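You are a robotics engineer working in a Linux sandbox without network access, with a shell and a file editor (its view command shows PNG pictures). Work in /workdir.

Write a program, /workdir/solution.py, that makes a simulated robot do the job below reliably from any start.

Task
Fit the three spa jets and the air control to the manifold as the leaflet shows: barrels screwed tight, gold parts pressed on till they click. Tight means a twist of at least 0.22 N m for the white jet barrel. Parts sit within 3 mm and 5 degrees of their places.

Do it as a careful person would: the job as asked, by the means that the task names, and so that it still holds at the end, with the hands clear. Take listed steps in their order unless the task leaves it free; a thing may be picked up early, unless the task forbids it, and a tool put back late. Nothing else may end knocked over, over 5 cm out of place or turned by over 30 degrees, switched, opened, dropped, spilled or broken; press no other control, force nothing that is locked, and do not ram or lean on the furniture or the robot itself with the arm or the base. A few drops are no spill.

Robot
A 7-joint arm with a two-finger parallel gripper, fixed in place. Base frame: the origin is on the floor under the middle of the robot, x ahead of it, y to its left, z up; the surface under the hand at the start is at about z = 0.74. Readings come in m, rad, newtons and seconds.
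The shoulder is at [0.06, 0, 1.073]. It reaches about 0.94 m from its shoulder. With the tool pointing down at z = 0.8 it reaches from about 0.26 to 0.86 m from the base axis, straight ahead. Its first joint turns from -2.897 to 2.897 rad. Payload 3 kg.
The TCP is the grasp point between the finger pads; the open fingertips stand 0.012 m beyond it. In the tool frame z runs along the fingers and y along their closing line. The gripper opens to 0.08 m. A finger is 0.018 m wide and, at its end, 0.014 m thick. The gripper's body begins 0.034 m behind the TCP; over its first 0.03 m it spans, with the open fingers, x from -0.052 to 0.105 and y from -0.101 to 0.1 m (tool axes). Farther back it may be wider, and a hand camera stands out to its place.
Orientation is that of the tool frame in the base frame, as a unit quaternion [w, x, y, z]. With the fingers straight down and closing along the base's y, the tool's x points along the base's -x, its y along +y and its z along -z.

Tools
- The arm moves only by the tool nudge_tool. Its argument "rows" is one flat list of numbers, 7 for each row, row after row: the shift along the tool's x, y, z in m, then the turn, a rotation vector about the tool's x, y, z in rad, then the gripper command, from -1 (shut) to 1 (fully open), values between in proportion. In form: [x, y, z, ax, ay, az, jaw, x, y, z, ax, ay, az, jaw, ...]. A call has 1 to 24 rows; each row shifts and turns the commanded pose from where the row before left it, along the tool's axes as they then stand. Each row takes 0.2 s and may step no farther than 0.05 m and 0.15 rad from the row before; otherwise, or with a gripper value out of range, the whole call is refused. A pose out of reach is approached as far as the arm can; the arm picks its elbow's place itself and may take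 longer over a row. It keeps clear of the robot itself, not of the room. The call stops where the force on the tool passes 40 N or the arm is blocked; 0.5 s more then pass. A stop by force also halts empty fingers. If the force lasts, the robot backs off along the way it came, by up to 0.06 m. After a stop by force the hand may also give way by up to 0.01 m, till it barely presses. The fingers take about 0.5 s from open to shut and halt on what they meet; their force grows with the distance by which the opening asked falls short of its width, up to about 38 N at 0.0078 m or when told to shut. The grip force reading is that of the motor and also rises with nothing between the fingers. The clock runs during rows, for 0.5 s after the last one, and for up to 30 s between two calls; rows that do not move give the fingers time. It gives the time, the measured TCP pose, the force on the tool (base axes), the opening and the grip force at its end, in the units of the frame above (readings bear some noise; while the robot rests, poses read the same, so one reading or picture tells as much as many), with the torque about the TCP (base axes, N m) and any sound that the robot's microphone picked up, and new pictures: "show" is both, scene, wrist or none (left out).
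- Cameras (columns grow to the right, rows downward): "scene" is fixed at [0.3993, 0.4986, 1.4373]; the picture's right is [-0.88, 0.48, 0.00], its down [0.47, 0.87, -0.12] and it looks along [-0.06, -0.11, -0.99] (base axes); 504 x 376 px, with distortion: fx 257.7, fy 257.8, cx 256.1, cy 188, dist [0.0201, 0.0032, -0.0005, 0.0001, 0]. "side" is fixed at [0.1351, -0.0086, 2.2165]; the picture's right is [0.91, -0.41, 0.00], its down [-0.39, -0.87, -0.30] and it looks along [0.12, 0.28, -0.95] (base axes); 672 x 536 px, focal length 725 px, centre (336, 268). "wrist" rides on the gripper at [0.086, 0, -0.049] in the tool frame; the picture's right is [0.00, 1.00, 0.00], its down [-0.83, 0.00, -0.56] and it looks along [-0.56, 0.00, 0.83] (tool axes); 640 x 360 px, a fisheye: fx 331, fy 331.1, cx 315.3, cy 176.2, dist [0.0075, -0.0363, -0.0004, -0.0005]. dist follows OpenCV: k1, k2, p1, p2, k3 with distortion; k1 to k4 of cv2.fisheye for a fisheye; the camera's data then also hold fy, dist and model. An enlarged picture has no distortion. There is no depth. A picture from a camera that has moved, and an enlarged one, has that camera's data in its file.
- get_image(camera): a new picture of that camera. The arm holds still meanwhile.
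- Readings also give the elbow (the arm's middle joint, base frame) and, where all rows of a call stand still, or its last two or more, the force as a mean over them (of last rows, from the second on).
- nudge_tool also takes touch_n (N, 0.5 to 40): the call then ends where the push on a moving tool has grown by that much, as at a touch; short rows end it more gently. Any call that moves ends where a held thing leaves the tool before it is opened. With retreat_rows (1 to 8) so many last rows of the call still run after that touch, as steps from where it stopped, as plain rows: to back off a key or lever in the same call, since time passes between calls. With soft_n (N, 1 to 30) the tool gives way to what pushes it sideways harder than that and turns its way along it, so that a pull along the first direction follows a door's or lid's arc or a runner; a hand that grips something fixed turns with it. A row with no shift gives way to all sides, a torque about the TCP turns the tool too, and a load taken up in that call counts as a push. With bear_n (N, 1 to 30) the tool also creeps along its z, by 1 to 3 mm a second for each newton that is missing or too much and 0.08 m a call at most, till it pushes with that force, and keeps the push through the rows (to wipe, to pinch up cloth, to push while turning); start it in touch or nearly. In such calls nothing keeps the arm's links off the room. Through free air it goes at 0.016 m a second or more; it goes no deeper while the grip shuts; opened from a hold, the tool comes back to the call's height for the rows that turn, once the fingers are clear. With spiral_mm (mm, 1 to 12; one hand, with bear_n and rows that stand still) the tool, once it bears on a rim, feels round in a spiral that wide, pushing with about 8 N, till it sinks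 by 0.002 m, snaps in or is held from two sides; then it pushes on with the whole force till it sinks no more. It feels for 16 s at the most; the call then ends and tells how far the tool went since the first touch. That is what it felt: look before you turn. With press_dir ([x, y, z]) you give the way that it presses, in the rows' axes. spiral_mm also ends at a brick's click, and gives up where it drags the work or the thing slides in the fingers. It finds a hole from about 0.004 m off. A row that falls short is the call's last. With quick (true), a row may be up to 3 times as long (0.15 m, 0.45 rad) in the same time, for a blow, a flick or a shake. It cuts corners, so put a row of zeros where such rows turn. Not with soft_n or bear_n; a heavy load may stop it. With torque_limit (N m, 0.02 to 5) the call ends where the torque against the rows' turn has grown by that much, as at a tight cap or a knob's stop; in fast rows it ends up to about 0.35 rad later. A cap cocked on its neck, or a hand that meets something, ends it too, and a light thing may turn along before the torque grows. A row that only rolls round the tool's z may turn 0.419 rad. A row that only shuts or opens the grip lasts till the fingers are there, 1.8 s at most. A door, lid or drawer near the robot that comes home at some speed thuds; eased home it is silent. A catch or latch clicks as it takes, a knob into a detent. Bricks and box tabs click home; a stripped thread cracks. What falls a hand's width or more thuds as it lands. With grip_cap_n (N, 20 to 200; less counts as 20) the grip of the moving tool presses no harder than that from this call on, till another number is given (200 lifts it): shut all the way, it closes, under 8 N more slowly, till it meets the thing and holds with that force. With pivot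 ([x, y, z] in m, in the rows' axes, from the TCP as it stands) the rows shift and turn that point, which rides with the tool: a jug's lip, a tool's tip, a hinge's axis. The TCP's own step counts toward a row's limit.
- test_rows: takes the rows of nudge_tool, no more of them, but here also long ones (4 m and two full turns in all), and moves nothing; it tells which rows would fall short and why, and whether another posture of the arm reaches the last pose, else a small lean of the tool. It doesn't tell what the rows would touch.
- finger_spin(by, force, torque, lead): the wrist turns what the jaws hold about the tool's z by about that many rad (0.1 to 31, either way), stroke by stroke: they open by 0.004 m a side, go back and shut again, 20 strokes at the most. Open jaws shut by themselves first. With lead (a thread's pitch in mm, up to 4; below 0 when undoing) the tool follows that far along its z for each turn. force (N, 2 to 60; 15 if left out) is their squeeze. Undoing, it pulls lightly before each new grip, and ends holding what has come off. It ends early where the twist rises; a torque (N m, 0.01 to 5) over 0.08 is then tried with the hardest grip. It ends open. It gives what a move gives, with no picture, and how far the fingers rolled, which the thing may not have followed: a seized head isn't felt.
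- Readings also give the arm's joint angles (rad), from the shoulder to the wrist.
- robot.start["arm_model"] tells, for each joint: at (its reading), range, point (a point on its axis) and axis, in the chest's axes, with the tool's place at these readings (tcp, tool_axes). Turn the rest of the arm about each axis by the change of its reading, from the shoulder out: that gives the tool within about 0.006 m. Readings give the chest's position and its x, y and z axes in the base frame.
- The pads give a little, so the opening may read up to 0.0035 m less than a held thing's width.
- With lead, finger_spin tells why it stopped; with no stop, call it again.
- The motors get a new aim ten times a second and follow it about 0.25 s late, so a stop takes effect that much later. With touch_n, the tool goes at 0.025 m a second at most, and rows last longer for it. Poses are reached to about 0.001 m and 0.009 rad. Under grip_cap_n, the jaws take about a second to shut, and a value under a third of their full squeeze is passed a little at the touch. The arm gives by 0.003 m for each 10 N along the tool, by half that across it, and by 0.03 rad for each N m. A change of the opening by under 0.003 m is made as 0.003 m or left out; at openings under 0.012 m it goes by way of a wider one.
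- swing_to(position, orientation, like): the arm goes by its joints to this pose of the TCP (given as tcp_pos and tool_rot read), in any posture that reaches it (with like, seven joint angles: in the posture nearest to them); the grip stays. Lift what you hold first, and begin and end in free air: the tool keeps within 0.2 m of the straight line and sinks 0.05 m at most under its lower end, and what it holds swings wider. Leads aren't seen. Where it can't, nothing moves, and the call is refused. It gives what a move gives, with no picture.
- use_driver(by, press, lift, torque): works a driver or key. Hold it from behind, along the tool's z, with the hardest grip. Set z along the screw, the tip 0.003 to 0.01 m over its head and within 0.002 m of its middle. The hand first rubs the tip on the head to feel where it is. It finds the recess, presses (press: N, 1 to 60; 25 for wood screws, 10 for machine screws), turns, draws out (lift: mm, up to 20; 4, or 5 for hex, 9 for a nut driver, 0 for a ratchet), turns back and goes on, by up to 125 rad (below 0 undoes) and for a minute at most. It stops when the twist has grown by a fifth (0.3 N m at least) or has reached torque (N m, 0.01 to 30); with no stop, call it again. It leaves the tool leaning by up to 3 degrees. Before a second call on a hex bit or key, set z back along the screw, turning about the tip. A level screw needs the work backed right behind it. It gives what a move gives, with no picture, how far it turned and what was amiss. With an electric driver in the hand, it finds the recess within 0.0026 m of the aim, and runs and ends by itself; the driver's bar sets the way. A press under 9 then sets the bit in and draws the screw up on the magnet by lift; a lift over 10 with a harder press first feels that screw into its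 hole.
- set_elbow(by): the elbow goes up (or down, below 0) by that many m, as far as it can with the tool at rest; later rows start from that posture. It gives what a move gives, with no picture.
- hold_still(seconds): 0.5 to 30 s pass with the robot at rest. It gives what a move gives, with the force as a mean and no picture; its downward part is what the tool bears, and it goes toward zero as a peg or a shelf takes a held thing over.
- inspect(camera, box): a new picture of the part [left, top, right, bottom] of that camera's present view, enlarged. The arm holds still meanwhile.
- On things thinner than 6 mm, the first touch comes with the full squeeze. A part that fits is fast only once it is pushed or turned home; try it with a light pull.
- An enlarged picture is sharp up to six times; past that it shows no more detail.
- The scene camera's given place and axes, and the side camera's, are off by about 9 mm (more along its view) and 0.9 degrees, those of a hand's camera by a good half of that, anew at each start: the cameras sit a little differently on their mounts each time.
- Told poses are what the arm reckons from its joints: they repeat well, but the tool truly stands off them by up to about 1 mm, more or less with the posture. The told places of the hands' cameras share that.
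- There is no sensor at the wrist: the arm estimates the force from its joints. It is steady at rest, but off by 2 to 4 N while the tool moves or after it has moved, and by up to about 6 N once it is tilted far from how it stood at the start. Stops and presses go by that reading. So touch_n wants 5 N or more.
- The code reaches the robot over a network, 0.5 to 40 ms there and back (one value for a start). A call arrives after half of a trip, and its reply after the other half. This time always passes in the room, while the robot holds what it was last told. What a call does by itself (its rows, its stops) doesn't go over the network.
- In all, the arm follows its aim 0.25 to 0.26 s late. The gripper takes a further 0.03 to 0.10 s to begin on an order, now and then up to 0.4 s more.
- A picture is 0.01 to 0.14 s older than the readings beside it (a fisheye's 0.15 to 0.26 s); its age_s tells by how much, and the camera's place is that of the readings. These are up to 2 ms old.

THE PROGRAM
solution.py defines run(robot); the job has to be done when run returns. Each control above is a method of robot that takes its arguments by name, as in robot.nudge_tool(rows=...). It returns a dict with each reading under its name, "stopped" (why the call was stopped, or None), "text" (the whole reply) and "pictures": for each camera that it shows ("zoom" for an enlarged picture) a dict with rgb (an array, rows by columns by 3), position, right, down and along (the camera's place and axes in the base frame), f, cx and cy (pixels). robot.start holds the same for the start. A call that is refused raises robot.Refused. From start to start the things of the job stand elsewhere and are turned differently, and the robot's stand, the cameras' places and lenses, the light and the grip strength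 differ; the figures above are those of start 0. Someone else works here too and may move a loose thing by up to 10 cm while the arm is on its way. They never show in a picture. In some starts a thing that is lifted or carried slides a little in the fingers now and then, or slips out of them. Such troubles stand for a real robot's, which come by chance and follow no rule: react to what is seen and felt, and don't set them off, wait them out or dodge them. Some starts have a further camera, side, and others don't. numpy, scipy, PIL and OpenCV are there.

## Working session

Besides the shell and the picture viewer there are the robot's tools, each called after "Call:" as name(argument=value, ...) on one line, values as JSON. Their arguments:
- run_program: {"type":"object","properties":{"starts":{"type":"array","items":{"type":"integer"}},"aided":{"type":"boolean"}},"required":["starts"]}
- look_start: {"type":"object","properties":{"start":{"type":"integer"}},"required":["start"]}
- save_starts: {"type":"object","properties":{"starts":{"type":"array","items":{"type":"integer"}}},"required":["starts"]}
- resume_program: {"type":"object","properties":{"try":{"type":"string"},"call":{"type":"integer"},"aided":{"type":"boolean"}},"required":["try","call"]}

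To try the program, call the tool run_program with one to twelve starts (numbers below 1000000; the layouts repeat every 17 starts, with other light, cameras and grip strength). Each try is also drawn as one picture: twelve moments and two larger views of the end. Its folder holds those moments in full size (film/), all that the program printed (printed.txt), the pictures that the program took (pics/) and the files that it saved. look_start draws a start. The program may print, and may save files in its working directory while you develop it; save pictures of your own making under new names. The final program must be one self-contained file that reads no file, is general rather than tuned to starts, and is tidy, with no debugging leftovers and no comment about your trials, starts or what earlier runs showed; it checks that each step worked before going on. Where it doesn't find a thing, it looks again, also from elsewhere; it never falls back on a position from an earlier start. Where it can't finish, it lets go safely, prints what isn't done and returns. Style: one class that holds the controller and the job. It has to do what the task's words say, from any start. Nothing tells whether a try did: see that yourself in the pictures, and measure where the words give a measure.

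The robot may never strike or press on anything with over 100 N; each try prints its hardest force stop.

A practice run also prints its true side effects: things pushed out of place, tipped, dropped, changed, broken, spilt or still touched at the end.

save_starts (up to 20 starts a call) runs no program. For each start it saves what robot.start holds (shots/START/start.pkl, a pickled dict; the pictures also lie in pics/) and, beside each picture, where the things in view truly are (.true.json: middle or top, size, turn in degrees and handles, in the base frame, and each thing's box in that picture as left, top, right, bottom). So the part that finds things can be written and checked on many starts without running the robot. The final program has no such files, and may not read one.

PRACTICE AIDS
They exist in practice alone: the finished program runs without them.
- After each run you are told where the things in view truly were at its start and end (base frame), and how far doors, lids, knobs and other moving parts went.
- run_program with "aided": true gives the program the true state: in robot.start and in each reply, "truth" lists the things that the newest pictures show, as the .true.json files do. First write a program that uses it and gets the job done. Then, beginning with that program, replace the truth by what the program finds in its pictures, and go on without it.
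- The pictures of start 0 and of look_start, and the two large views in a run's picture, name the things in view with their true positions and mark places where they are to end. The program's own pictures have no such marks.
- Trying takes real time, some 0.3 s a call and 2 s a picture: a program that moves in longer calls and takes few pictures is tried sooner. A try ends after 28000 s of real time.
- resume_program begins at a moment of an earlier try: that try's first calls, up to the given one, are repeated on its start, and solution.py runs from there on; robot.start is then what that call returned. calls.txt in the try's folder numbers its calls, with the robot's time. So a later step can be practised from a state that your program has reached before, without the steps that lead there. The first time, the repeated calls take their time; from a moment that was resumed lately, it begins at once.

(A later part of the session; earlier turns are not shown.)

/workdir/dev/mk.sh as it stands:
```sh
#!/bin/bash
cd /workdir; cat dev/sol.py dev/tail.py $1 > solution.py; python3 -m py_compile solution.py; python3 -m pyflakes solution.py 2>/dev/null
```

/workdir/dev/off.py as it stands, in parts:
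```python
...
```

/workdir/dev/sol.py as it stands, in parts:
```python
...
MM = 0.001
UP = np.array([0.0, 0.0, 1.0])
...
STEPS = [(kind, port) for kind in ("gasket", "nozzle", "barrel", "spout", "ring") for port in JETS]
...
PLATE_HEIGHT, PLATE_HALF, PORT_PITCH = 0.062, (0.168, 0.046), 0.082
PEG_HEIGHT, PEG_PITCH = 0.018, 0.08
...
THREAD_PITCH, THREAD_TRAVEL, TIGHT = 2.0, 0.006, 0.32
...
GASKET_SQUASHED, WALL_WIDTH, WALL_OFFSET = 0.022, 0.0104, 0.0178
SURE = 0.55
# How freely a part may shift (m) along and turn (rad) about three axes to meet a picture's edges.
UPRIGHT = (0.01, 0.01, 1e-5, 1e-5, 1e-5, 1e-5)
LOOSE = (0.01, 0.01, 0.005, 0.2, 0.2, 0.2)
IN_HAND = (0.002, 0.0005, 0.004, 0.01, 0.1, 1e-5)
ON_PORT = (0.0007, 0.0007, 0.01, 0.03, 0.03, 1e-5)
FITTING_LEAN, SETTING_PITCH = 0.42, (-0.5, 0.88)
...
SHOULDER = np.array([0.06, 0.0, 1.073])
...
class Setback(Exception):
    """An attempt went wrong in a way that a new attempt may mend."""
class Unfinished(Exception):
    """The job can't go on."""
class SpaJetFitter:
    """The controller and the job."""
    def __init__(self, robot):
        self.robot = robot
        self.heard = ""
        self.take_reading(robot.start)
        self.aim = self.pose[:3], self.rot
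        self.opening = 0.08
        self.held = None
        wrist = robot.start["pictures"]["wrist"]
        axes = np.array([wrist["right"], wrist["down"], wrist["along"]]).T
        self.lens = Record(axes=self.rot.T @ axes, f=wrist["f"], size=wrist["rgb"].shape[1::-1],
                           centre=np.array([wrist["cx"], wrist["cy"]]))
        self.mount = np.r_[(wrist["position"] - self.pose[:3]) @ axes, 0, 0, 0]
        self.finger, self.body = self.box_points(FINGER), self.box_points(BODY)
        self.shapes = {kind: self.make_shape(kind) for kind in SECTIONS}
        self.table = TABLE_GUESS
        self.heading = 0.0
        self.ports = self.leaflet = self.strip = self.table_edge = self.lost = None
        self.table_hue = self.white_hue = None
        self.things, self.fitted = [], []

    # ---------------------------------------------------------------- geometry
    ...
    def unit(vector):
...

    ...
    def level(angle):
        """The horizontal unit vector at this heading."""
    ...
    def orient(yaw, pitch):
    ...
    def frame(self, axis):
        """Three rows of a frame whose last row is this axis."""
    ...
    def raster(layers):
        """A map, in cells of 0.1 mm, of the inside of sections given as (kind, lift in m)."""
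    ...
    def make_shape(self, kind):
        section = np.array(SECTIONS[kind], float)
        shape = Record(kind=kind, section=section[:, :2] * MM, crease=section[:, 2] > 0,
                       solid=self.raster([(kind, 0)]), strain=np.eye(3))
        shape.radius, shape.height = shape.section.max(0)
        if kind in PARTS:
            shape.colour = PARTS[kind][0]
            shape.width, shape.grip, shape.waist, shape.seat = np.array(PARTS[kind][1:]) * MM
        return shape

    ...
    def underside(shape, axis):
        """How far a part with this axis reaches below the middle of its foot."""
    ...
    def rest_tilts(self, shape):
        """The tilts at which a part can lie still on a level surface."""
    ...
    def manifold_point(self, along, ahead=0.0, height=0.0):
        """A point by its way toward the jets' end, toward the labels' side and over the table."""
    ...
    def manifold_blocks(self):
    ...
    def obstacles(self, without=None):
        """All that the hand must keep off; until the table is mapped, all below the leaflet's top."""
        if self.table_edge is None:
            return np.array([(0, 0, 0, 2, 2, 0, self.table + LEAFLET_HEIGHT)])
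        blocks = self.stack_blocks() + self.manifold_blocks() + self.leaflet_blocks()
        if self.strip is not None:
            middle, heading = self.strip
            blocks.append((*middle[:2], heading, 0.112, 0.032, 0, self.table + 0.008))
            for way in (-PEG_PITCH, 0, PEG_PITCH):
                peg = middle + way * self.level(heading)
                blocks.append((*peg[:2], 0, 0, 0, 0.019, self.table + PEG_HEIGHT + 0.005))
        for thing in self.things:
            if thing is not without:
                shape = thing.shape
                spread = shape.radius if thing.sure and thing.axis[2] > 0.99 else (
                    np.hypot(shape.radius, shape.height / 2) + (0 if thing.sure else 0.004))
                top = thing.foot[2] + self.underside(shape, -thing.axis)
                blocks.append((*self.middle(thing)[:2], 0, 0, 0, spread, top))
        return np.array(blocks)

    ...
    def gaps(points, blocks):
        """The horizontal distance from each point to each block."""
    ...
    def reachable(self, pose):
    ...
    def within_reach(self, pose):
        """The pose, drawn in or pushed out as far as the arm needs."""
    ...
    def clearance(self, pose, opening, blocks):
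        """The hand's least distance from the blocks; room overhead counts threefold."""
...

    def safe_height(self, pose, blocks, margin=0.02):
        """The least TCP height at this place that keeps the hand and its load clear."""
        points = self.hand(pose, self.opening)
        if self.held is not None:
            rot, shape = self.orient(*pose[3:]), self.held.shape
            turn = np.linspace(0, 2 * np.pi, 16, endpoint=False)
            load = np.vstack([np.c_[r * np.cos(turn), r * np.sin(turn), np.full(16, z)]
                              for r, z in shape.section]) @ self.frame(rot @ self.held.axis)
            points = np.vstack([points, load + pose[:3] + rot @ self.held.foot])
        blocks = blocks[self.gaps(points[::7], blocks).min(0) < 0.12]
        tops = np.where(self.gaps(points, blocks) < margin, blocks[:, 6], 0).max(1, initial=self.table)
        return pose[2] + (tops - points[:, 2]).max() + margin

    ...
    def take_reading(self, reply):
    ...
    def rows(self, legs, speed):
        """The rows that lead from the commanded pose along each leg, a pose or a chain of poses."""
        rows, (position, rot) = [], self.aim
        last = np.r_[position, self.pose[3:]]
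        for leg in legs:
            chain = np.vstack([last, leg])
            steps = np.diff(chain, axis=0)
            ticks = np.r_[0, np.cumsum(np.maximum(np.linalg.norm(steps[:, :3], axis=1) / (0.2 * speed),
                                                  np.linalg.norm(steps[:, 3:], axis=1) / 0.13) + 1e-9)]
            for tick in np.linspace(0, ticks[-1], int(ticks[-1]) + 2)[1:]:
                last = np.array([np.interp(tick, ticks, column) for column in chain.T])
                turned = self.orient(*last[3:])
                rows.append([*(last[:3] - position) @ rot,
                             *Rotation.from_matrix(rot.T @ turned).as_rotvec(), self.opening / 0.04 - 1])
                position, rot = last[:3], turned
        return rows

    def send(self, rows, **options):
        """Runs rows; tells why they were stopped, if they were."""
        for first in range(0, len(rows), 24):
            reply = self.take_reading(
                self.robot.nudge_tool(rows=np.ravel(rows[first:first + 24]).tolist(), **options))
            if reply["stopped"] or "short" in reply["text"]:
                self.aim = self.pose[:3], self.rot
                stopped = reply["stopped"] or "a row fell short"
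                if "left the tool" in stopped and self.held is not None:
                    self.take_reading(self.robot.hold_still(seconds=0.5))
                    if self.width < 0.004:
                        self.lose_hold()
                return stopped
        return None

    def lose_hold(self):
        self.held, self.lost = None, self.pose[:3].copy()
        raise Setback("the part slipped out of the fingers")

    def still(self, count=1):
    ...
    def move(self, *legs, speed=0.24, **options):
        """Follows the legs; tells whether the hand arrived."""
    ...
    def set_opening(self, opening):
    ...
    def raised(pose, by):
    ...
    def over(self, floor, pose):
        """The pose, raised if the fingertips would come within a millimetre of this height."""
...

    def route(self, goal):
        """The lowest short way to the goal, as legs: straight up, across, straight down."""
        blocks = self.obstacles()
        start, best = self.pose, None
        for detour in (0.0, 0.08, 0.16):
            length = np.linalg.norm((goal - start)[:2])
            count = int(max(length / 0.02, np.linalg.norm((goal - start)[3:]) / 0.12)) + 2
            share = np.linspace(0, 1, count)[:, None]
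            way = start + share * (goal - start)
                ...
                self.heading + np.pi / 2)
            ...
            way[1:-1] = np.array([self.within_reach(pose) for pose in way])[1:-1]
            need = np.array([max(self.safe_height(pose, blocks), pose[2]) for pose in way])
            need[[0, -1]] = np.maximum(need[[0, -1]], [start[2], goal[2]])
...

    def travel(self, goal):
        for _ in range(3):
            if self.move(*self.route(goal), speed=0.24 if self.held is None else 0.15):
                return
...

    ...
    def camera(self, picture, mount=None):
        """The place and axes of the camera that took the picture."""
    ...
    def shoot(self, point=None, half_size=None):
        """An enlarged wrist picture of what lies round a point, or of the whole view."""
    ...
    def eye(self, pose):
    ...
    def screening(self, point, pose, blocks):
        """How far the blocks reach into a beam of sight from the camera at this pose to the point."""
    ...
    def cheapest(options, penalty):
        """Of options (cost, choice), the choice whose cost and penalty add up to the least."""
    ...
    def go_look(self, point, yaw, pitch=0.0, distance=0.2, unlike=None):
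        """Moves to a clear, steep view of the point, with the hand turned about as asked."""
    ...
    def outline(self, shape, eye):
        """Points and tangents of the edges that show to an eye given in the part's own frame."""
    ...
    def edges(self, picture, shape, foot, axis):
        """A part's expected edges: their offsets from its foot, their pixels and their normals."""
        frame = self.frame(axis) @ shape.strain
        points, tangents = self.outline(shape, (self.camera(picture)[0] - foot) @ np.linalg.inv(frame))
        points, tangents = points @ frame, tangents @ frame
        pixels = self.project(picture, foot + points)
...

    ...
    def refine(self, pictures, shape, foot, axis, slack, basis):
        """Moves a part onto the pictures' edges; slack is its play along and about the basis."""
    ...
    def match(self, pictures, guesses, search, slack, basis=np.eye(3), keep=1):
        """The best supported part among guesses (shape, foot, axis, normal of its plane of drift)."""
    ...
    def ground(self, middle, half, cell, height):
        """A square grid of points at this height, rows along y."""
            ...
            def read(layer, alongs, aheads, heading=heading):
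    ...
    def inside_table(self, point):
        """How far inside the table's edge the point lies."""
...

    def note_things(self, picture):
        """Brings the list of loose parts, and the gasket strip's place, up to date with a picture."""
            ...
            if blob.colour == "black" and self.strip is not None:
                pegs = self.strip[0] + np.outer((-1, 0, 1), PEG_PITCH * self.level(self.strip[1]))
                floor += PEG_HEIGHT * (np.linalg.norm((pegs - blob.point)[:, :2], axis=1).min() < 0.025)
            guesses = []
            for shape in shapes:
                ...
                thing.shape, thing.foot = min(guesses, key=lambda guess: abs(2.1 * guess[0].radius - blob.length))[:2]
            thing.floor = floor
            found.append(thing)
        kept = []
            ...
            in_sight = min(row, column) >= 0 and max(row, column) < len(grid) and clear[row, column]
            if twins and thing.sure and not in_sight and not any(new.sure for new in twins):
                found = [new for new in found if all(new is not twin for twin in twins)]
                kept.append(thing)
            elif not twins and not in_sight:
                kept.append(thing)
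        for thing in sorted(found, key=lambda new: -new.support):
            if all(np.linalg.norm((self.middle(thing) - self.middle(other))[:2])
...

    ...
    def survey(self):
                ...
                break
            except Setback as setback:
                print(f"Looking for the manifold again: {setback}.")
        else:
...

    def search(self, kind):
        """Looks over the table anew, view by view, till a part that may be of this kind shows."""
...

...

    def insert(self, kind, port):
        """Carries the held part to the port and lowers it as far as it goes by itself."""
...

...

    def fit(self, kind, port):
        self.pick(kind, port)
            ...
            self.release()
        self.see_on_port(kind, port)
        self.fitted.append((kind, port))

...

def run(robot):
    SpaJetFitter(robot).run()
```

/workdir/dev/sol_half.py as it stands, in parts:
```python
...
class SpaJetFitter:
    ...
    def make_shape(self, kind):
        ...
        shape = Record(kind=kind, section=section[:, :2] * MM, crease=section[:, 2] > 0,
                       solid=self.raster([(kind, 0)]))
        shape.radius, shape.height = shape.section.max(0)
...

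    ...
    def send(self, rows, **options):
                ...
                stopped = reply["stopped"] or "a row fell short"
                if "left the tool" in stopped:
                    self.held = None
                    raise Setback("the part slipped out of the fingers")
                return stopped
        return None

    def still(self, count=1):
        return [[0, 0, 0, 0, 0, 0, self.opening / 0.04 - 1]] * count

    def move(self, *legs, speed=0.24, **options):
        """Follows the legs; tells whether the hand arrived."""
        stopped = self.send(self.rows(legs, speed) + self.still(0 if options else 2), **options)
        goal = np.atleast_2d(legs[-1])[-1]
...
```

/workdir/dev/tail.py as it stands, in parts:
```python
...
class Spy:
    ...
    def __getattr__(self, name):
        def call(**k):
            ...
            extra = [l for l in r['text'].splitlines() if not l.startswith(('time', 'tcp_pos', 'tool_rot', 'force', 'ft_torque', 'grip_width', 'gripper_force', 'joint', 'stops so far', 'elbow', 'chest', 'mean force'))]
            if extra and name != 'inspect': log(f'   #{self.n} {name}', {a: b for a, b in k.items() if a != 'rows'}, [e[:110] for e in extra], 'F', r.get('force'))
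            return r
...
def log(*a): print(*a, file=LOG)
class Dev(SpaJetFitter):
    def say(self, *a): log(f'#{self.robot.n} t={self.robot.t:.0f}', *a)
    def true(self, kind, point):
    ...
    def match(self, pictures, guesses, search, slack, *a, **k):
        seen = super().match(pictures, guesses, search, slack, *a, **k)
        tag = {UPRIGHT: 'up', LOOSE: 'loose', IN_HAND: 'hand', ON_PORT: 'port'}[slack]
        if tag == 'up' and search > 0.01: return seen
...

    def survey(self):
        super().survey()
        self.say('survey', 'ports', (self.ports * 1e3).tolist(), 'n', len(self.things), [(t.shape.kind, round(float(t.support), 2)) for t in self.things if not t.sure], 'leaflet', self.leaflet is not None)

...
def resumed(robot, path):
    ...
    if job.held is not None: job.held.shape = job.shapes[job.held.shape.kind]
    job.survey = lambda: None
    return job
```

```bash
cd /workdir; python3 - <<'E'
s=open('dev/sol.py').read()
def rep(a,b):
    global s
    assert s.count(a)==1,(s.count(a),a)
    s=s.replace(a,b)

# ---- first half
rep('''        self.ports = self.leaflet = self.strip = self.table_edge = self.lost = None
        self.table_hue = self.white_hue = None
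        self.things, self.fitted = [], []
''','''        self.ports = self.leaflet = self.strip = self.table_edge = None
        self.table_hue = self.white_hue = None
        self.things, self.fitted = [], []
        self.astray = None  # where a part was last felt before it went its own way
        self.focus = None  # round where the next part is looked for
        self.snags = []  # the places of parts that gave trouble in this step
        self.upset = set()  # the kinds of which a part may not be upright
''')
rep("solid=self.raster([(kind, 0)]), strain=np.eye(3))","solid=self.raster([(kind, 0)]))")
rep('''        frame = self.frame(axis) @ shape.strain
        points, tangents = self.outline(shape, (self.camera(picture)[0] - foot) @ np.linalg.inv(frame))
''','''        frame = self.frame(axis)
        points, tangents = self.outline(shape, frame @ (self.camera(picture)[0] - foot))
''')
rep('''        rows, (position, rot) = [], self.aim
        last = np.r_[position, self.pose[3:]]
        for leg in legs:
''','''        (position, rot), jaw = self.aim, self.opening / 0.04 - 1
        last = np.r_[position, self.pose[3:]]
        skew = Rotation.from_matrix(rot.T @ self.orient(*last[3:])).as_rotvec()
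        count = int(np.linalg.norm(skew) / 0.13 + 0.88)
        rows = [[0, 0, 0, *skew / count, jaw] for _ in range(count)]
        rot = self.orient(*last[3:]) if count else rot
        for leg in legs:
''')
rep('''                rows.append([*(last[:3] - position) @ rot,
                             *Rotation.from_matrix(rot.T @ turned).as_rotvec(), self.opening / 0.04 - 1])
''','''                rows.append([*(last[:3] - position) @ rot, *Rotation.from_matrix(rot.T @ turned).as_rotvec(), jaw])
''')
rep('''                if "left the tool" in stopped and self.held is not None:
                    self.take_reading(self.robot.hold_still(seconds=0.5))
                    if self.width < 0.004:
                        self.lose_hold()
                return stopped
        return None

    def lose_hold(self):
        self.held, self.lost = None, self.pose[:3].copy()
        raise Setback("the part slipped out of the fingers")
''','''                if "left the tool" in stopped:
                    self.take_reading(self.robot.hold_still(seconds=0.5))
                self.check_grip()
                return stopped
            self.check_grip()
        return None

    def check_grip(self):
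        if self.held is not None and self.width < 0.003:
            kind, self.held, self.astray = self.held.shape.kind, None, self.pose[:3].copy()
            raise Setback(f"the {kind} slipped out of the fingers")
''')
rep('''    def route(self, goal):
''','''    def route(self, goal, margin):
''')
rep("max(self.safe_height(pose, blocks), pose[2])","max(self.safe_height(pose, blocks, margin), pose[2])")
rep("def safe_height(self, pose, blocks, margin=0.02):","def safe_height(self, pose, blocks, margin):")
rep('''        for _ in range(3):
            if self.move(*self.route(goal), speed''','''        for margin in (0.02, 0.03, 0.05, 0.07):
            if self.move(*self.route(goal, margin), speed''')
rep('''            thing.floor = floor
''','')
rep('''            if twins and thing.sure and not in_sight and not any(new.sure for new in twins):
                found = [new for new in found if all(new is not twin for twin in twins)]
                kept.append(thing)
            elif not twins and not in_sight:
                kept.append(thing)
''','''            if any(new.sure for new in twins):
                continue
            if thing.sure and (not in_sight or self.find_again(thing, picture).support > SURE):
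                found = [new for new in found if all(new is not twin for twin in twins)]
                kept.append(thing)
            elif not twins and not in_sight:
                kept.append(thing)
''')
rep('''    def note_things(self, picture):''','''    def find_again(self, thing, picture):
        """A known part as it shows in a new picture, near its place and in the same attitude."""
        return self.match([picture], [(thing.shape, thing.foot, thing.axis, UP)], 0.006, UPRIGHT)

    def note_things(self, picture):''')
head=s[:s.index('    def search(self, kind):')]
tail='''    # ---------------------------------------------------------------- looking for parts

    def missing(self):
        return [step for step in STEPS if step not in self.fitted]

    def candidates(self, kind):
        colour = self.shapes[kind].colour
        return [thing for thing in self.things
                if thing.shape.kind == kind or not thing.sure and thing.shape.colour == colour]

    def all_seen(self, kind):
        return len(self.candidates(kind)) >= sum(wanted == kind for wanted, _ in self.missing())

    def forget(self, thing):
        self.things = [other for other in self.things if other is not thing]

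    def nearest_first(self, points):
        return sorted(points, key=lambda point: np.linalg.norm((point - self.focus)[:2]))

    def search(self, kind):
        """Looks the table over anew, then the manifold's sides and ports, till no such part is missed."""
        for place in self.nearest_first(self.manifold_point(along, ahead) for along, ahead in product(
                (0.04, -0.22, 0.3, -0.48, 0.56), (0, 0.14, -0.12))):
            if self.all_seen(kind):
                return
            self.note_things(self.overview(place, self.heading))
        for place in self.nearest_first(self.manifold_point(along, ahead) for along, ahead in product(
                (-0.2, -0.07, 0.07, 0.2), (0.09, -0.09))):
            if self.candidates(kind):
                return
            self.go_look(place, self.heading)
            self.note_things(self.shoot())
        if not self.candidates(kind) and not any(self.look_on_stack(kind, port) for port in range(4)):
            raise Unfinished(f"no {kind} was found")

    def look_on_stack(self, kind, port):
        """Looks for a loose part perched on a port; tells whether there is one."""
        shape = self.shapes[kind]
        centre = self.ports[port] + UP * (self.stack_top(port) + shape.height / 4)
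        self.go_look(centre, self.heading)
        thing = self.study(centre, [shape])[0]
        if thing.support < SURE or (kind, port) in self.fitted and self.is_home(thing, port):
            return False
        self.things = [other for other in self.things
                       if np.linalg.norm(self.middle(other) - self.middle(thing)) > 0.02] + [thing]
        return True

    def find_astray(self, kind, port):
        """Looks for a part that slipped or didn't go home; tells whether it sits right on its port."""
        self.focus, self.astray = self.astray, None
        self.upset.add(kind)
        ways = np.linalg.norm((self.ports - self.focus)[:, :2], axis=1)
        if ways[port] < 0.06 and self.shapes[kind].colour != "gold":
            seen = self.see_on_port(kind, port, self.heading - np.pi / 2)
            if seen.support > SEATED and self.is_home(seen, port, THREAD_TRAVEL * (kind == "barrel")):
                return True
        over_plate = self.gaps(self.focus[None], np.array(self.manifold_blocks()[:1]))[0, 0] <= 0
        self.go_look(np.r_[self.focus[:2], self.table + PLATE_HEIGHT * over_plate], self.heading, distance=0.26)
        self.note_things(self.shoot())
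        for near in np.argsort(ways)[:2]:
            if ways[near] < 0.08 and not self.all_seen(kind):
                self.look_on_stack(kind, near)
        return False

    def study(self, centre, shapes):
        """Works out from two views what lies round a point, and how; gives it and the last picture."""
        pictures = [self.shoot(centre, 0.055)]
        self.go_look(centre, self.pose[3], unlike=self.unit(self.eye(self.pose) - centre))
        pictures.append(self.shoot(centre, 0.055))
        fits = []
        for leaning in (False, True):
            guesses = []
            for shape in shapes:
                for tilt in np.arange(0.2, 3.1, 0.3) if leaning else self.rest_tilts(shape):
                    for heading in np.arange(24 if 0.03 < tilt < 3.11 else 1) * np.pi / 12:
                        axis = np.cos(tilt) * UP + np.sin(tilt) * self.level(heading)
                        guesses.append((shape, centre - axis * shape.height / 2, axis, UP))
            fits.append(self.match(pictures, guesses, 0.025, LOOSE, keep=6))
            if fits[-1].support > 0.7:
                break
        thing = max(fits, key=lambda fit: fit.support)
        thing.sure = True
        if thing.shape.kind == "gasket" and thing.axis[2] < 0:
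            thing.foot, thing.axis = thing.foot + thing.axis * thing.shape.height, -thing.axis
        return thing, pictures[1]

    def examine(self, thing):
        """Looks at a thing from close by; gives it as it stands now, with the picture that shows it."""
        kind, colour, centre = thing.shape.kind, thing.shape.colour, self.middle(thing)
        grasp = self.plan_grasp(thing, self.heading)
        self.go_look(centre, *((self.heading, 0.0) if grasp is None else grasp.pose[3:]))
        picture = self.shoot()
        self.note_things(picture)
        alike = [other for other in self.things
                 if other.shape.colour == colour and np.linalg.norm((self.middle(other) - centre)[:2]) < 0.04]
        if not alike:
            raise Setback(f"the {kind} is no longer where it was")
        found = min(alike, key=lambda other: np.linalg.norm(self.middle(other) - centre))
        if found is thing or not found.sure or found.shape.kind in self.upset:
            kinds = {wanted for wanted, _ in self.missing() if self.shapes[wanted].colour == colour}
            seen, picture = self.study(self.middle(found), [self.shapes[name] for name in sorted(kinds)])
            self.forget(found)
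            if seen.support < 0.42 or any(self.is_home(seen, port) for name, port in self.fitted
                                          if name == seen.shape.kind):
                raise Setback(f"what looked like a loose {kind} isn't one")
            self.things.append(seen)
            found = seen
        return found, picture

    # ---------------------------------------------------------------- picking up and setting down

    def on_peg(self, thing):
        if thing.shape.kind != "gasket" or self.strip is None:
            return False
        return np.linalg.norm(self.pegs() - thing.foot, axis=1).min() < 0.012

    def pegs(self):
        """Where the gaskets' feet lie on the strip."""
        middle, heading = self.strip
        return np.r_[middle[:2], self.table + PEG_HEIGHT] + np.outer((-1, 0, 1), PEG_PITCH * self.level(heading))

    @staticmethod
    def upright_pitch(axis):
        """The pitch that stands a held part upright, given its axis in the tool's frame."""
        return np.arctan2(axis[0], -axis[2])

    def grasp_pose(self, thing, yaw, pitch, by_wall):
        """The pose and the width at which the fingers take a thing: by its wall, along its axis or across."""
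        shape, (_, across, along) = thing.shape, self.orient(yaw, pitch).T
        lean = np.arccos(np.clip(-along @ thing.axis, -1, 1))
        if by_wall:
            tip, width = thing.foot - WALL_OFFSET * across, WALL_WIDTH
        elif thing.axis[2] > 0.9:
            tip = thing.foot + thing.axis * (shape.grip - 0.012 + 0.009 * np.sin(lean))
            width = shape.width
        else:
            tip, width = thing.foot + thing.axis * shape.waist + 0.008 * along, 2 * shape.radius
        floor = self.ports[0, 2] if self.middle(thing)[2] > self.ports[0, 2] else self.table
        return self.over(floor, np.r_[tip - 0.012 * along, yaw, pitch]), width

    def grasp_ways(self, thing, near):
        """The ways (yaw, pitch, by its wall) in which a thing might be taken."""
        round_about = near + np.arange(-36, 37) * np.pi / 18
        if thing.axis[2] > 0.995:
            ways = product(round_about, (0, 0.12, -0.12, 0.25, -0.25, 0.38, -0.38, 0.5, -0.5, 0.62, 0.74, 0.86), [False])
            if thing.shape.kind == "gasket" and not self.on_peg(thing):
                return [*ways, *product(round_about, [0.0], [True])]
            return ways
        across = np.arctan2(thing.axis[1], thing.axis[0]) + np.arange(-2, 3) * np.pi
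        return product(round_about if thing.axis[2] < -0.995 else across, np.arange(-0.5, 1.01, 0.1), [False])

    def plan_grasp(self, thing, near):
        """The best clear grasp, with a yaw near the given one if nothing speaks against it."""
        top = thing.foot[2] + self.underside(thing.shape, -thing.axis)
        on_peg, options = self.on_peg(thing), []
        for yaw, pitch, by_wall in self.grasp_ways(thing, near):
            pose, width = self.grasp_pose(thing, yaw, pitch, by_wall)
            rot = self.orient(yaw, pitch)
            above = pose - np.r_[rot[:, 2] * max(top + 0.03 - pose[2], 0.02) / -rot[2, 2], 0, 0]
            if self.reachable(pose) and self.reachable(above):
                needed = self.upright_pitch(thing.axis @ rot)
                left = abs(needed - np.clip(needed, *SETTING_PITCH))
                cost = 0.15 * abs(yaw - near) + 2 * abs(pitch) + 2.5 * min(abs(needed), 0.6) + 6 * left
                cost += abs(np.cos(yaw - self.strip[1])) if on_peg else -3 * by_wall
                for play in (0.016, 0.008):
                    grasp = Record(pose=pose, above=above, width=width, by_wall=by_wall,
                                   opening=min(width + play, 0.021 if by_wall else 0.08))
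                    options.append((cost + 0.3 * (play < 0.01), grasp))
        blocks = self.obstacles(without=thing)
        blocks[self.gaps(thing.foot[None], blocks)[0] <= 0, 6] -= 0.003

        def penalty(grasp):
            room = min(self.clearance(pose, grasp.opening, blocks)
                       for pose in np.linspace(grasp.pose, grasp.above, 3))
            return np.inf if room < 0.0025 else (
                100 * max(0.010 - room, 0) + 20 * self.screening(self.middle(thing), grasp.above, blocks))

        return self.cheapest(options, penalty)

    def pick(self, kind, port):
        """Takes a part of this kind so that it can be held upright over the port."""
        def reluctance(thing):
            snags = sum(np.linalg.norm(snag - self.middle(thing)) < 0.02 for snag in self.snags)
            return (np.linalg.norm((self.middle(thing) - self.focus)[:2]) + 0.5 * (thing.shape.kind != kind)
                    + 0.3 * max(snags - 1, 0))

        for _ in range(6):
            self.search(kind)
            thing, picture = self.examine(min(self.candidates(kind), key=reluctance))
            if thing.shape.kind == kind:
                self.snags.append(self.middle(thing))
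                self.grasp(thing, picture)
                if self.fitting_yaw(port) is not None:
                    return
                self.set_down()
        raise Setback(f"no {kind} could be taken upright")

    def grasp(self, thing, picture):
        """Goes to just above a thing, makes sure of its place and takes it."""
        grasp = self.plan_grasp(thing, self.pose[3])
        if grasp is None:
            raise Setback(f"the fingers have no room round the {thing.shape.kind}")
        self.opening = grasp.opening
        self.travel(grasp.above)
        close = self.shoot(self.middle(thing), 0.045)
        seen = self.find_again(thing, close)
        if seen.support < 0.35 or np.linalg.norm(seen.foot - thing.foot) > 0.004:
            raise Setback(f"the {thing.shape.kind} is no longer where it was")
        thing.foot = self.refine([close, picture], thing.shape, seen.foot, thing.axis, STANDING, np.eye(3)).foot
        self.take(thing, grasp)

    def take(self, thing, grasp):
        """Goes down on a thing from just above it and shuts the fingers."""
        shape = thing.shape
        pose = self.grasp_pose(thing, *grasp.pose[3:], grasp.by_wall)[0]
        above = grasp.above + pose - grasp.pose
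        self.move(above, pose, touch_n=12)
        if np.linalg.norm(self.pose[:3] - pose[:3]) > 0.002 or not self.move(pose, speed=0.02):
            self.move(above, speed=0.05)
            raise Setback(f"the fingers met something on their way to the {shape.kind}")
        self.set_opening(0)
        squashed = shape.kind == "gasket" and not grasp.by_wall
        if not (GASKET_SQUASHED if squashed else grasp.width) - 0.005 < self.width < grasp.width + 0.0015:
            self.set_opening(grasp.opening)
            self.move(above, speed=0.05)
            self.upset.add(shape.kind)
            raise Setback(f"the fingers missed the {shape.kind}")
        self.forget(thing)
        foot = (thing.foot - self.pose[:3]) @ self.rot * [1, 0, 1] + [0, WALL_OFFSET * grasp.by_wall, 0]
        self.held = Record(shape=shape, foot=foot, axis=self.unit(thing.axis @ self.rot * [1, 0, 1]),
                           width=grasp.width, squashed=squashed)
        if self.on_peg(thing):
            self.peel(thing, pose)

    def peel(self, thing, pose):
        """Lifts a gasket with one side first, as it squashes in the grip and would pinch its peg."""
        middle, heading = self.strip
        inward = self.level(heading) * np.sign((middle - thing.foot) @ self.level(heading))
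        up, tip = UP @ self.rot, 0.145 * np.cross(UP, inward) @ self.rot
        for steps in ([(4, 1), (6, 0), (6, 0), (0, -1)], [(0, 1), (2, 1), (4, 0), (0, -1), (0, -1)]):
            self.send([[*up * lift * MM, *tip * turn, -1] for lift, turn in steps] + self.still(3))
            self.aim = self.pose[:3], self.rot
            if self.width < GASKET_SQUASHED + 0.003:
                self.held.foot -= 0.005 * up
                return
        self.move(self.raised(pose, 0.003), touch_n=8, speed=0.012)
        self.release()
        thing.sure = False
        self.things.append(thing)
        raise Setback("the gasket clung to its peg")

    def check_hold(self):
        """Looks at the part in the fingers and notes how it sits there now; tells whether it showed clearly."""
        held, shape = self.held, self.held.shape
        picture = self.shoot(self.pose[:3] + self.rot @ self.middle(held), 0.05)
        for turns, shifts in ((np.arange(-2, 3) * 0.12, [0]), (np.arange(-10, 11) * 0.15, (-0.006, 0, 0.006))):
            guesses = []
            for turn, shift in product(turns, shifts):
                rot = self.rot @ Rotation.from_rotvec([0, turn, 0]).as_matrix()
                guesses.append((shape, self.pose[:3] + rot @ held.foot + shift * self.rot[:, 0], rot @ held.axis,
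                                self.rot[:, 0]))
            seen = self.match([picture], guesses, 0.015, IN_HAND, self.rot, keep=2 * len(shifts))
            if seen.support > SEATED:
                held.foot, held.axis = (seen.foot - self.pose[:3]) @ self.rot, seen.axis @ self.rot
                return True
        self.upset.add(shape.kind)
        return False

    def release(self):
        """Opens the fingers just enough and backs out along them."""
        shape, width, self.held = self.held.shape, self.held.width, None
        self.set_opening(width + 0.009)
        self.move(self.pose - np.r_[self.rot[:, 2] * min(shape.height, 0.03), 0, 0], speed=0.06)

    def standing_pose(self, spot, yaw, pitch):
        """The pose that rests the held part on the table with its middle over a spot."""
        rot, held = self.orient(yaw, pitch), self.held
        height = self.table + self.underside(held.shape, rot @ held.axis) - (rot @ held.foot)[2]
        return self.over(self.table, np.r_[spot[:2] - (rot @ self.middle(held))[:2], height, yaw, pitch])

    def free_place(self):
        """A free, handy spot of the table, with the yaw and pitch that stand the held part most upright."""
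        held, blocks = self.held, self.obstacles()
        spots = self.ground(self.manifold_point(0), 0.6, 0.03, self.table).reshape(-1, 3)
        room = self.gaps(spots, blocks).min(1) - held.shape.radius
        steepest = np.clip(self.upright_pitch(held.axis), SETTING_PITCH[0] - 0.15, SETTING_PITCH[1] + 0.15)

        def body_clear(pitch):
            pose = self.standing_pose(spots[0], 0, pitch)
            return pose[2] + (self.body @ self.orient(0, pitch)[2]).min() > self.table + 0.006

        pitch = next(filter(body_clear, np.linspace(steepest, 0, 40)), 0.0)
        options = []
        for spot, free in zip(spots, room):
            if free > 0.035 and self.inside_table(spot) > 0.07 and 0.36 < np.hypot(*(spot - SHOULDER)[:2]) < 0.74:
                for turn in np.arange(-12, 13) * np.pi / 6:
                    cost = 4 * np.linalg.norm((spot - self.pose[:3])[:2]) + 0.25 * abs(turn) + 20 * max(0.06 - free, 0)
                    options.append((cost, (spot, self.pose[3] + turn, pitch)))

        def penalty(place):
            pose = self.standing_pose(*place)
            clear = self.reachable(pose) and self.clearance(pose, held.width + 0.012, blocks) > 0.015
            return 0 if clear else np.inf

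        place = self.cheapest(options, penalty)
        if place is None:
            raise Setback(f"there is no free spot for the {held.shape.kind}")
        return place

    def set_down(self):
        """Stands the held part on the table, to be taken anew."""
        held, known = self.held, False
        for _ in range(2):
            place, before = self.free_place(), held.axis
            self.travel(self.raised(self.standing_pose(*place), 0.025))
            known = held.squashed or self.check_hold()
            if before @ held.axis > 0.99:
                break
        pose = self.standing_pose(*place)
        if known:
            self.move(self.raised(pose, 0.005), speed=0.06)
        self.move(pose if held.squashed else self.raised(pose, -MM), speed=0.012, touch_n=8)
        thing = Record(shape=held.shape, foot=self.pose[:3] + self.rot @ held.foot, axis=self.rot @ held.axis, sure=False)
        self.things.append(thing)
        self.focus = self.middle(thing)
        self.release()

    # ---------------------------------------------------------------- fitting

    def stack(self, port):
        """The port and what is fitted to it, as (shape, the foot's height over the plate)."""
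        shapes = [self.shapes[kind] for kind, place in self.fitted if place == port]
        return [(self.shapes["port"], 0.0)] + [(shape, shape.seat) for shape in shapes]

    def stack_top(self, port):
        return max(seat + shape.height for shape, seat in self.stack(port))

    def holding_pose(self, port, height, yaw):
        """The pose that holds the part upright over the port, its foot so high over the plate."""
        pitch = self.upright_pitch(self.held.axis)
        pose = np.r_[self.ports[port] + height * UP - self.orient(yaw, pitch) @ self.held.foot, yaw, pitch]
        under_fingers = [seat + shape.height for shape, seat in self.stack(port) if 2 * shape.radius > self.width - 0.002]
        return self.over(self.ports[port, 2] + max(under_fingers, default=0), pose)

    def fitting_yaw(self, port):
        """The yaw at which the part, as it is held, can be put on the port, if there is one."""
        held, blocks = self.held, self.obstacles()
        blocks = blocks[self.gaps(self.ports[[port]], blocks)[0] > 0]
        lowest = self.stack_top(port) + 0.003 if held.shape.kind == "gasket" else held.shape.seat + 0.0015
        for turn in (0, -np.pi, -np.pi / 2, -np.pi / 4, -3 * np.pi / 4):
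            pose = self.holding_pose(port, held.shape.seat, self.heading + turn)
            foot = pose[:3] + self.orient(*pose[3:]) @ held.foot - self.ports[port]
            if (not held.squashed and abs(pose[4]) < FITTING_LEAN and foot[2] < lowest and self.reachable(pose)
                    and self.clearance(pose, held.width + 0.009, blocks) > 0.004):
                return pose[3]
        return None

    def carry(self, port):
        """Brings the held part to just over the port, upright and on its axis."""
        kind, yaw = self.held.shape.kind, self.fitting_yaw(port)
        for _ in range(3):
            if yaw is None:
                break
            planned = self.holding_pose(port, self.stack_top(port) + 0.012, yaw)
            self.travel(planned)
            yaw = self.fitting_yaw(port) if self.check_hold() else None
            if yaw == planned[3]:
                hover = self.holding_pose(port, self.stack_top(port) + 0.008, yaw)
                if abs(hover[4] - planned[4]) < 0.06 and self.move(hover, speed=0.05):
                    return yaw
        self.set_down()
        raise Setback(f"the {kind} had shifted in the fingers")

    def insert(self, port, yaw):
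        """Lowers the held part as far as it goes without pressing or screwing."""
        shape = self.held.shape
        goal = self.holding_pose(port, shape.seat + THREAD_TRAVEL * (shape.kind == "barrel"), yaw)
        if shape.kind == "gasket":
            self.move(self.raised(goal, -MM), speed=0.012, touch_n=6)
            return
        for force, feel_round in ((10, False), (17, False), (12, True)):
            if feel_round:
                self.send(self.still(4), bear_n=12, spiral_mm=4, press_dir=(-UP @ self.rot).tolist())
                self.aim = self.pose[:3], self.rot
                goal[:2] = self.pose[:2]
            self.move(self.raised(goal, -0.0015), speed=0.016, touch_n=force)
            if self.pose[2] - goal[2] < (0.004 if shape.colour == "gold" else 0.003):
                return
        raise Setback(f"the {shape.kind} didn't go in")

    def press_home(self):
        """Presses a gold part on till it clicks; where no click is heard, a light pull has to find it fast."""
        for force in (22, 30, 36):
            if not self.clicked():
                self.move(self.raised(self.pose, -0.0003 * force - 0.004), speed=0.015, touch_n=force)
        if not self.clicked():
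            self.move(self.raised(self.pose, 0.002), speed=0.012)
            pulled = self.raised(self.pose, 0.008)
            self.move(pulled, speed=0.012, touch_n=8)
            if pulled[2] - self.pose[2] < 0.003:
                raise Setback(f"the {self.held.shape.kind} didn't click")

    def clicked(self):
        return "snap" in self.heard or "click" in self.heard

    def screw_tight(self, port, height):
        """Screws down the barrel whose foot is so high over the plate, till the twist is tight."""
        shape = self.shapes["barrel"]
        self.opening = shape.width + 0.009
        pose = np.r_[self.ports[port] + UP * (height + shape.grip), self.heading, 0]
        self.travel(self.raised(pose, 0.035))
        self.move(pose, touch_n=12)
        tight = False
        for _ in range(3 * (abs(self.pose[2] - pose[2]) < 0.002)):
            reply = self.take_reading(self.robot.finger_spin(by=12, force=15, torque=TIGHT, lead=THREAD_PITCH))
            self.aim, self.opening = (self.pose[:3], self.rot), self.width
            tight = "twist" in (reply["stopped"] or "")
            if tight:
                break
        self.move(self.raised(self.pose, 0.04), speed=0.06)
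        return tight

    def see_on_port(self, kind, port, yaw):
        """Looks at the port from beside and above; gives the part as it shows there."""
        shape = self.make_shape(kind)
        home = self.ports[port] + shape.seat * UP
        layers = self.stack(port) + [(shape, shape.seat)]
        shape.solid = self.raster([(layer.kind, seat - shape.seat) for layer, seat in layers])
        top = max(self.stack_top(port), shape.seat + shape.height)
        pose = np.r_[self.ports[port] + UP * (top + 0.04), yaw, 0]
        self.travel(self.raised(pose, max(self.safe_height(pose, self.obstacles(), 0.01) - pose[2], 0)))
        picture = self.shoot(home + UP * shape.height / 2, 0.045)
        return self.match([picture], [(shape, home, UP, self.level(yaw))], 0.014, ON_PORT)

    def is_home(self, thing, port, play=0.0):
        """Whether a part is upright on the port, at its own height or by the play above it."""
        off = thing.foot - self.ports[port] - thing.shape.seat * UP
        return thing.axis[2] > np.cos(0.07) and np.hypot(*off[:2]) < 0.002 and -0.002 < off[2] < 0.0025 + play

    def fit(self, kind, port):
        """One attempt at a step, from whatever state the last one left."""
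        shape = self.shapes[kind]
        if self.astray is None or not self.find_astray(kind, port):
            if self.held is None:
                self.pick(kind, port)
            yaw = self.carry(port)
            self.heard = ""
            self.insert(port, yaw)
            if shape.colour == "gold":
                self.press_home()
            self.release()
        if shape.colour != "gold":
            self.astray = self.ports[port] + self.stack_top(port) * UP
            seen = self.see_on_port(kind, port, self.heading)
            if kind == "barrel" and seen.support > SEATED and self.is_home(seen, port, THREAD_TRAVEL):
                if not self.screw_tight(port, seen.foot[2] - self.ports[port, 2] - MM):
                    raise Setback("the barrel didn't get tight")
                seen = self.see_on_port(kind, port, self.heading)
            elif kind == "barrel":
                seen.support = 0
            if seen.support < SEATED or not self.is_home(seen, port):
                raise Setback(f"the {kind} doesn't sit right")
            self.astray = None

    def do_step(self, kind, port):
        self.focus, self.snags = self.ports[port], []
        for attempt in range(ATTEMPTS):
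            try:
                if self.held is not None and attempt % 3 == 2:
                    self.set_down()
                self.fit(kind, port)
                self.fitted.append((kind, port))
                return
            except (Setback, self.robot.Refused) as setback:
                print(f"The {kind} for port {port + 1}: {setback}.")
        raise Unfinished(f"the {kind} couldn't be fitted")

    def withdraw(self):
        """Sets down what is still held and lifts the hand clear."""
        for _ in range(2):
            try:
                if self.held is not None:
                    self.set_down()
                self.travel(self.within_reach(np.r_[self.pose[:2], max(self.pose[2], self.table + 0.3), self.pose[3], 0]))
                return
            except (Setback, self.robot.Refused) as setback:
                print(f"Clearing the hand: {setback}.")
        self.held = None
        self.set_opening(0.08)

    def run(self):
        try:
            self.survey()
            for kind, port in STEPS:
                self.do_step(kind, port)
            print("All parts are fitted.")
        except Unfinished as reason:
            left = ", ".join(f"the {kind} on port {port + 1}" for kind, port in self.missing())
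            print(f"Stopping, as {reason}. Not done: {left}.")
        self.withdraw()


def run(robot):
    SpaJetFitter(robot).run()
'''
s=head+tail
rep("SURE = 0.55\n","# The share of a part's edges that must show: on the table, and in the fingers or on a port.\nSURE, SEATED = 0.55, 0.62\nATTEMPTS = 10\n")
rep("LOOSE = (0.01,","STANDING = (0.01, 0.01, 0.001, 1e-5, 1e-5, 1e-5)\nLOOSE = (0.01,")
rep('''                pegs = self.strip[0] + np.outer((-1, 0, 1), PEG_PITCH * self.level(self.strip[1]))
                floor += PEG_HEIGHT * (np.linalg.norm((pegs - blob.point)[:, :2], axis=1).min() < 0.025)
''','''                floor += PEG_HEIGHT * (np.linalg.norm((self.pegs() - blob.point)[:, :2], axis=1).min() < 0.025)
''')
rep('''            for way in (-PEG_PITCH, 0, PEG_PITCH):
                peg = middle + way * self.level(heading)
                blocks.append((*peg[:2], 0, 0, 0, 0.019, self.table + PEG_HEIGHT + 0.005))
''','''            blocks += [(*peg[:2], 0, 0, 0, 0.019, peg[2] + 0.005) for peg in self.pegs()]
''')
open('dev/sol.py','w').write(s)

t=open('dev/tail.py').read()
a=t.index('    def insert(self, kind, port):'); b=t.index('    def fit(self, kind, port):')
t=t[:a]+'''    def insert(self, port, yaw):
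        kind = self.held.shape.kind
        try:
            super().insert(port, yaw)
        finally:
            if self.held is not None: self.say('inserted', self.true(kind, self.ports[port] + UP * (self.shapes[kind].seat + self.shapes[kind].height / 2)), (self.pose[:3] + self.rot @ self.held.foot - self.ports[port] - self.shapes[kind].seat * UP) * 1e3, 'F', self.robot.last['force'])

    def press_home(self):
        z = self.pose[2]
        super().press_home()
        self.say(f'pressed {(self.pose[2] - z) * 1e3:.1f}')

    def set_down(self):
        super().set_down()
        t = self.things[-1]
        self.say('set down', self.middle(t) * 1e3, f'tilt {np.degrees(np.arccos(t.axis[2])):.0f} pitch {self.pose[4]:.2f}')

    def note_things(self, picture):
        before = [(t.shape.kind, self.middle(t), t.sure) for t in self.things]
        super().note_things(picture)
        after = [(t.shape.kind, self.middle(t), t.sure) for t in self.things]
        diff = lambda A, B: [(k + '?' * (not s), (p * 1e3).round().astype(int).tolist()) for k, p, s in A if not any(k == l and s == u and np.linalg.norm(p - q) < 0.01 for l, q, u in B)]
        if before and self.focus is not None and (diff(before, after) or diff(after, before)): self.say('things -', diff(before, after), '+', diff(after, before))

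    def overview(self, point, yaw):
        if self.focus is not None: self.say('overview', point * 1e3)
        return super().overview(point, yaw)

'''+t[b:]
t=t.replace("{UPRIGHT: 'up',","{UPRIGHT: 'up', STANDING: 'up',").replace("if extra and name != 'inspect': log(f'   #{self.n} {name}', {a: b for a, b in k.items() if a != 'rows'}, [e[:110] for e in extra], 'F', r.get('force'))",
 "if extra and name != 'inspect': log(f'   #{self.n} {name}', {a: b for a, b in k.items() if a not in ('rows', 'press_dir')}, [e.replace('the force on the tool changed by as much as was asked', 'TOUCH').split('; the commanded')[0][:110] for e in extra], 'F', r.get('force'), 'z', round(r['tcp_pos'][2] * 1e3, 1))")
t=t.replace("(self.ports * 1e3).tolist()","(self.ports[[0, 3]] * 1e3).round(1).tolist()")
t=t.replace("""    job.survey = lambda: None
""","""    job.survey = lambda: None
    for k, v in dict(astray=None, focus=job.ports[1], snags=[], upset=set()).items(): vars(job).setdefault(k, v)
""")
t=t.replace("""def run(robot):
    job = Dev(Spy(robot))
    job.run()
""","""def run(robot):
    job = Dev(Spy(robot))
    try:
        job.run()
    except Exception:
        log(traceback.format_exc()); raise
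""")
open('dev/tail.py','w').write(t)
E
dev/mk.sh; python3 -m pyflakes dev/sol.py; grep -n "self.lost\|lose_hold\|\.floor" dev/sol.py
```

```text
python3.13: No module named pyflakes
```

```bash
cd /workdir; python3 - <<'E'
s=open('dev/sol.py').read()
def rep(a,b):
    global s
    assert s.count(a)==1,(s.count(a),a)
    s=s.replace(a,b)
rep('''            elif kind == "barrel":
                seen.support = 0
''','')
rep('''    def see_on_port(self, kind, port, yaw):''','''    def see_on_port(self, kind, port, turn=0.0, height=0.04):''')
rep('''        pose = np.r_[self.ports[port] + UP * (top + 0.04), yaw, 0]
''','''        pose = np.r_[self.ports[port] + UP * (top + height), self.heading + turn, 0]
''')
rep("[(shape, home, UP, self.level(yaw))]","[(shape, home, UP, self.level(pose[3]))]")
s=s.replace("self.see_on_port(kind, port, self.heading)","self.see_on_port(kind, port)")
rep("self.see_on_port(kind, port, self.heading - np.pi / 2)","self.see_on_port(kind, port, -np.pi / 2, 0.07)")
rep('''        if thing.shape.kind != "gasket" or self.strip is None:
            return False
        return np.linalg.norm(self.pegs() - thing.foot, axis=1).min() < 0.012
''','''        return (thing.shape.kind == "gasket" and self.strip is not None
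                and np.linalg.norm((self.pegs() - thing.foot) / [0.03, 0.03, 0.007], axis=1).min() < 1)
''')
rep('''        if not alike:
''','''        if not alike:
            self.note_things(self.overview(centre, self.heading))
''')
rep('''            thing.foot, thing.axis = thing.foot + thing.axis * thing.shape.height, -thing.axis
''','''            thing.foot, thing.axis = thing.foot + thing.axis * thing.shape.height, -thing.axis
        if thing.axis[2] > 0.997:
            thing.foot, thing.axis = self.middle(thing) - UP * thing.shape.height / 2, UP
''')
rep('''        tight = False
        for _ in range(3 * (abs(self.pose[2] - pose[2]) < 0.002)):
            reply = self.take_reading(self.robot.finger_spin(by=12, force=15, torque=TIGHT, lead=THREAD_PITCH))
            self.aim, self.opening = (self.pose[:3], self.rot), self.width
            tight = "twist" in (reply["stopped"] or "")
            if tight:
                break
        self.move(self.raised(self.pose, 0.04), speed=0.06)
        return tight
''','''        tight = abs(self.pose[2] - pose[2]) < 0.002 and any(self.spin() for _ in range(3))
        self.move(self.raised(self.pose, 0.04), speed=0.06)
        return tight

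    def spin(self):
        """Turns the barrel on by about two turns; tells whether the twist got tight."""
        reply = self.take_reading(self.robot.finger_spin(by=12, force=15, torque=TIGHT, lead=THREAD_PITCH))
        self.aim, self.opening = (self.pose[:3], self.rot), self.width
        return "torque asked" in (reply["stopped"] or "")
''')
rep('''            except Setback as setback:
                print(f"Looking for''','''            except (Setback, self.robot.Refused) as setback:
                print(f"Looking for''')
open('dev/sol.py','w').write(s)
E
dev/mk.sh; sed -n 1,60p dev/t9.py
```

```text
from off import *
cal=pickle.load(open('/workdir/dev/cal.pkl','rb'))
for d,j,pics,truth in logs(sys.argv[1:]):
    j.mount,j.ports=cal[d]; j.table=j.ports[0,2]-PLATE_HEIGHT; r=j.ports[3]-j.ports[0]; j.heading=np.arctan2(r[1],r[0])
    az=j.azimuth(j.ports.mean(0)); j.heading=az+(j.heading-az)%(2*np.pi)
    j.learn_hues(pics[0]); ok=j.map_table(pics[:3])
    for p in pics[:3]: j.note_things(p)
    al=np.add.outer((np.arange(4) - 1.5) * PORT_PITCH, np.linspace(-0.012, 0.012, 13)).ravel()
    st=[j.hues_at(pics[4], al, side * np.linspace(0.032, 0.04, 5), PLATE_HEIGHT)[:, 2].std() for side in (1,-1)]
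    line=f'{d[-2:]} n={len(j.things)} lab {st[0]:.3f} {st[1]:.3f} '; t0=time.time()
    for kind,port in STEPS:
        c=[t for t in j.things if t.shape.kind==kind]
        if not c: line+=f' NO-{kind}'; continue
        t=min(c,key=lambda t:np.linalg.norm(t.foot-j.ports[port]))
        g=j.plan_grasp(t,j.heading)
        if g is None: line+=f' NOGRASP-{kind}{t.foot.round(3).tolist()}'
        else:
            room=j.clearance(g.pose,g.opening,j.obstacles(t))
            if room<0.011 or g.pose[4] or g.opening-g.width<0.01: line+=f' [{kind} room {room*1e3:.0f} p{g.pose[4]:.2f} o{(g.opening-g.width)*1e3:.0f}]'
        j.forget(t)
        if kind=='barrel':
            sh=j.shapes[kind]; bl=np.array(j.leaflet_blocks())
            room=min(j.clearance(np.r_[j.ports[port]+UP*(sh.seat+sh.grip),y,0],0.066,bl) for y in np.arange(0,6.3,0.2))
            if room<0.03: line+=f' spin{room*1e3:.0f}'
        j.fitted.append((kind,port))
    print(line,'%.1fs'%(time.time()-t0))
```

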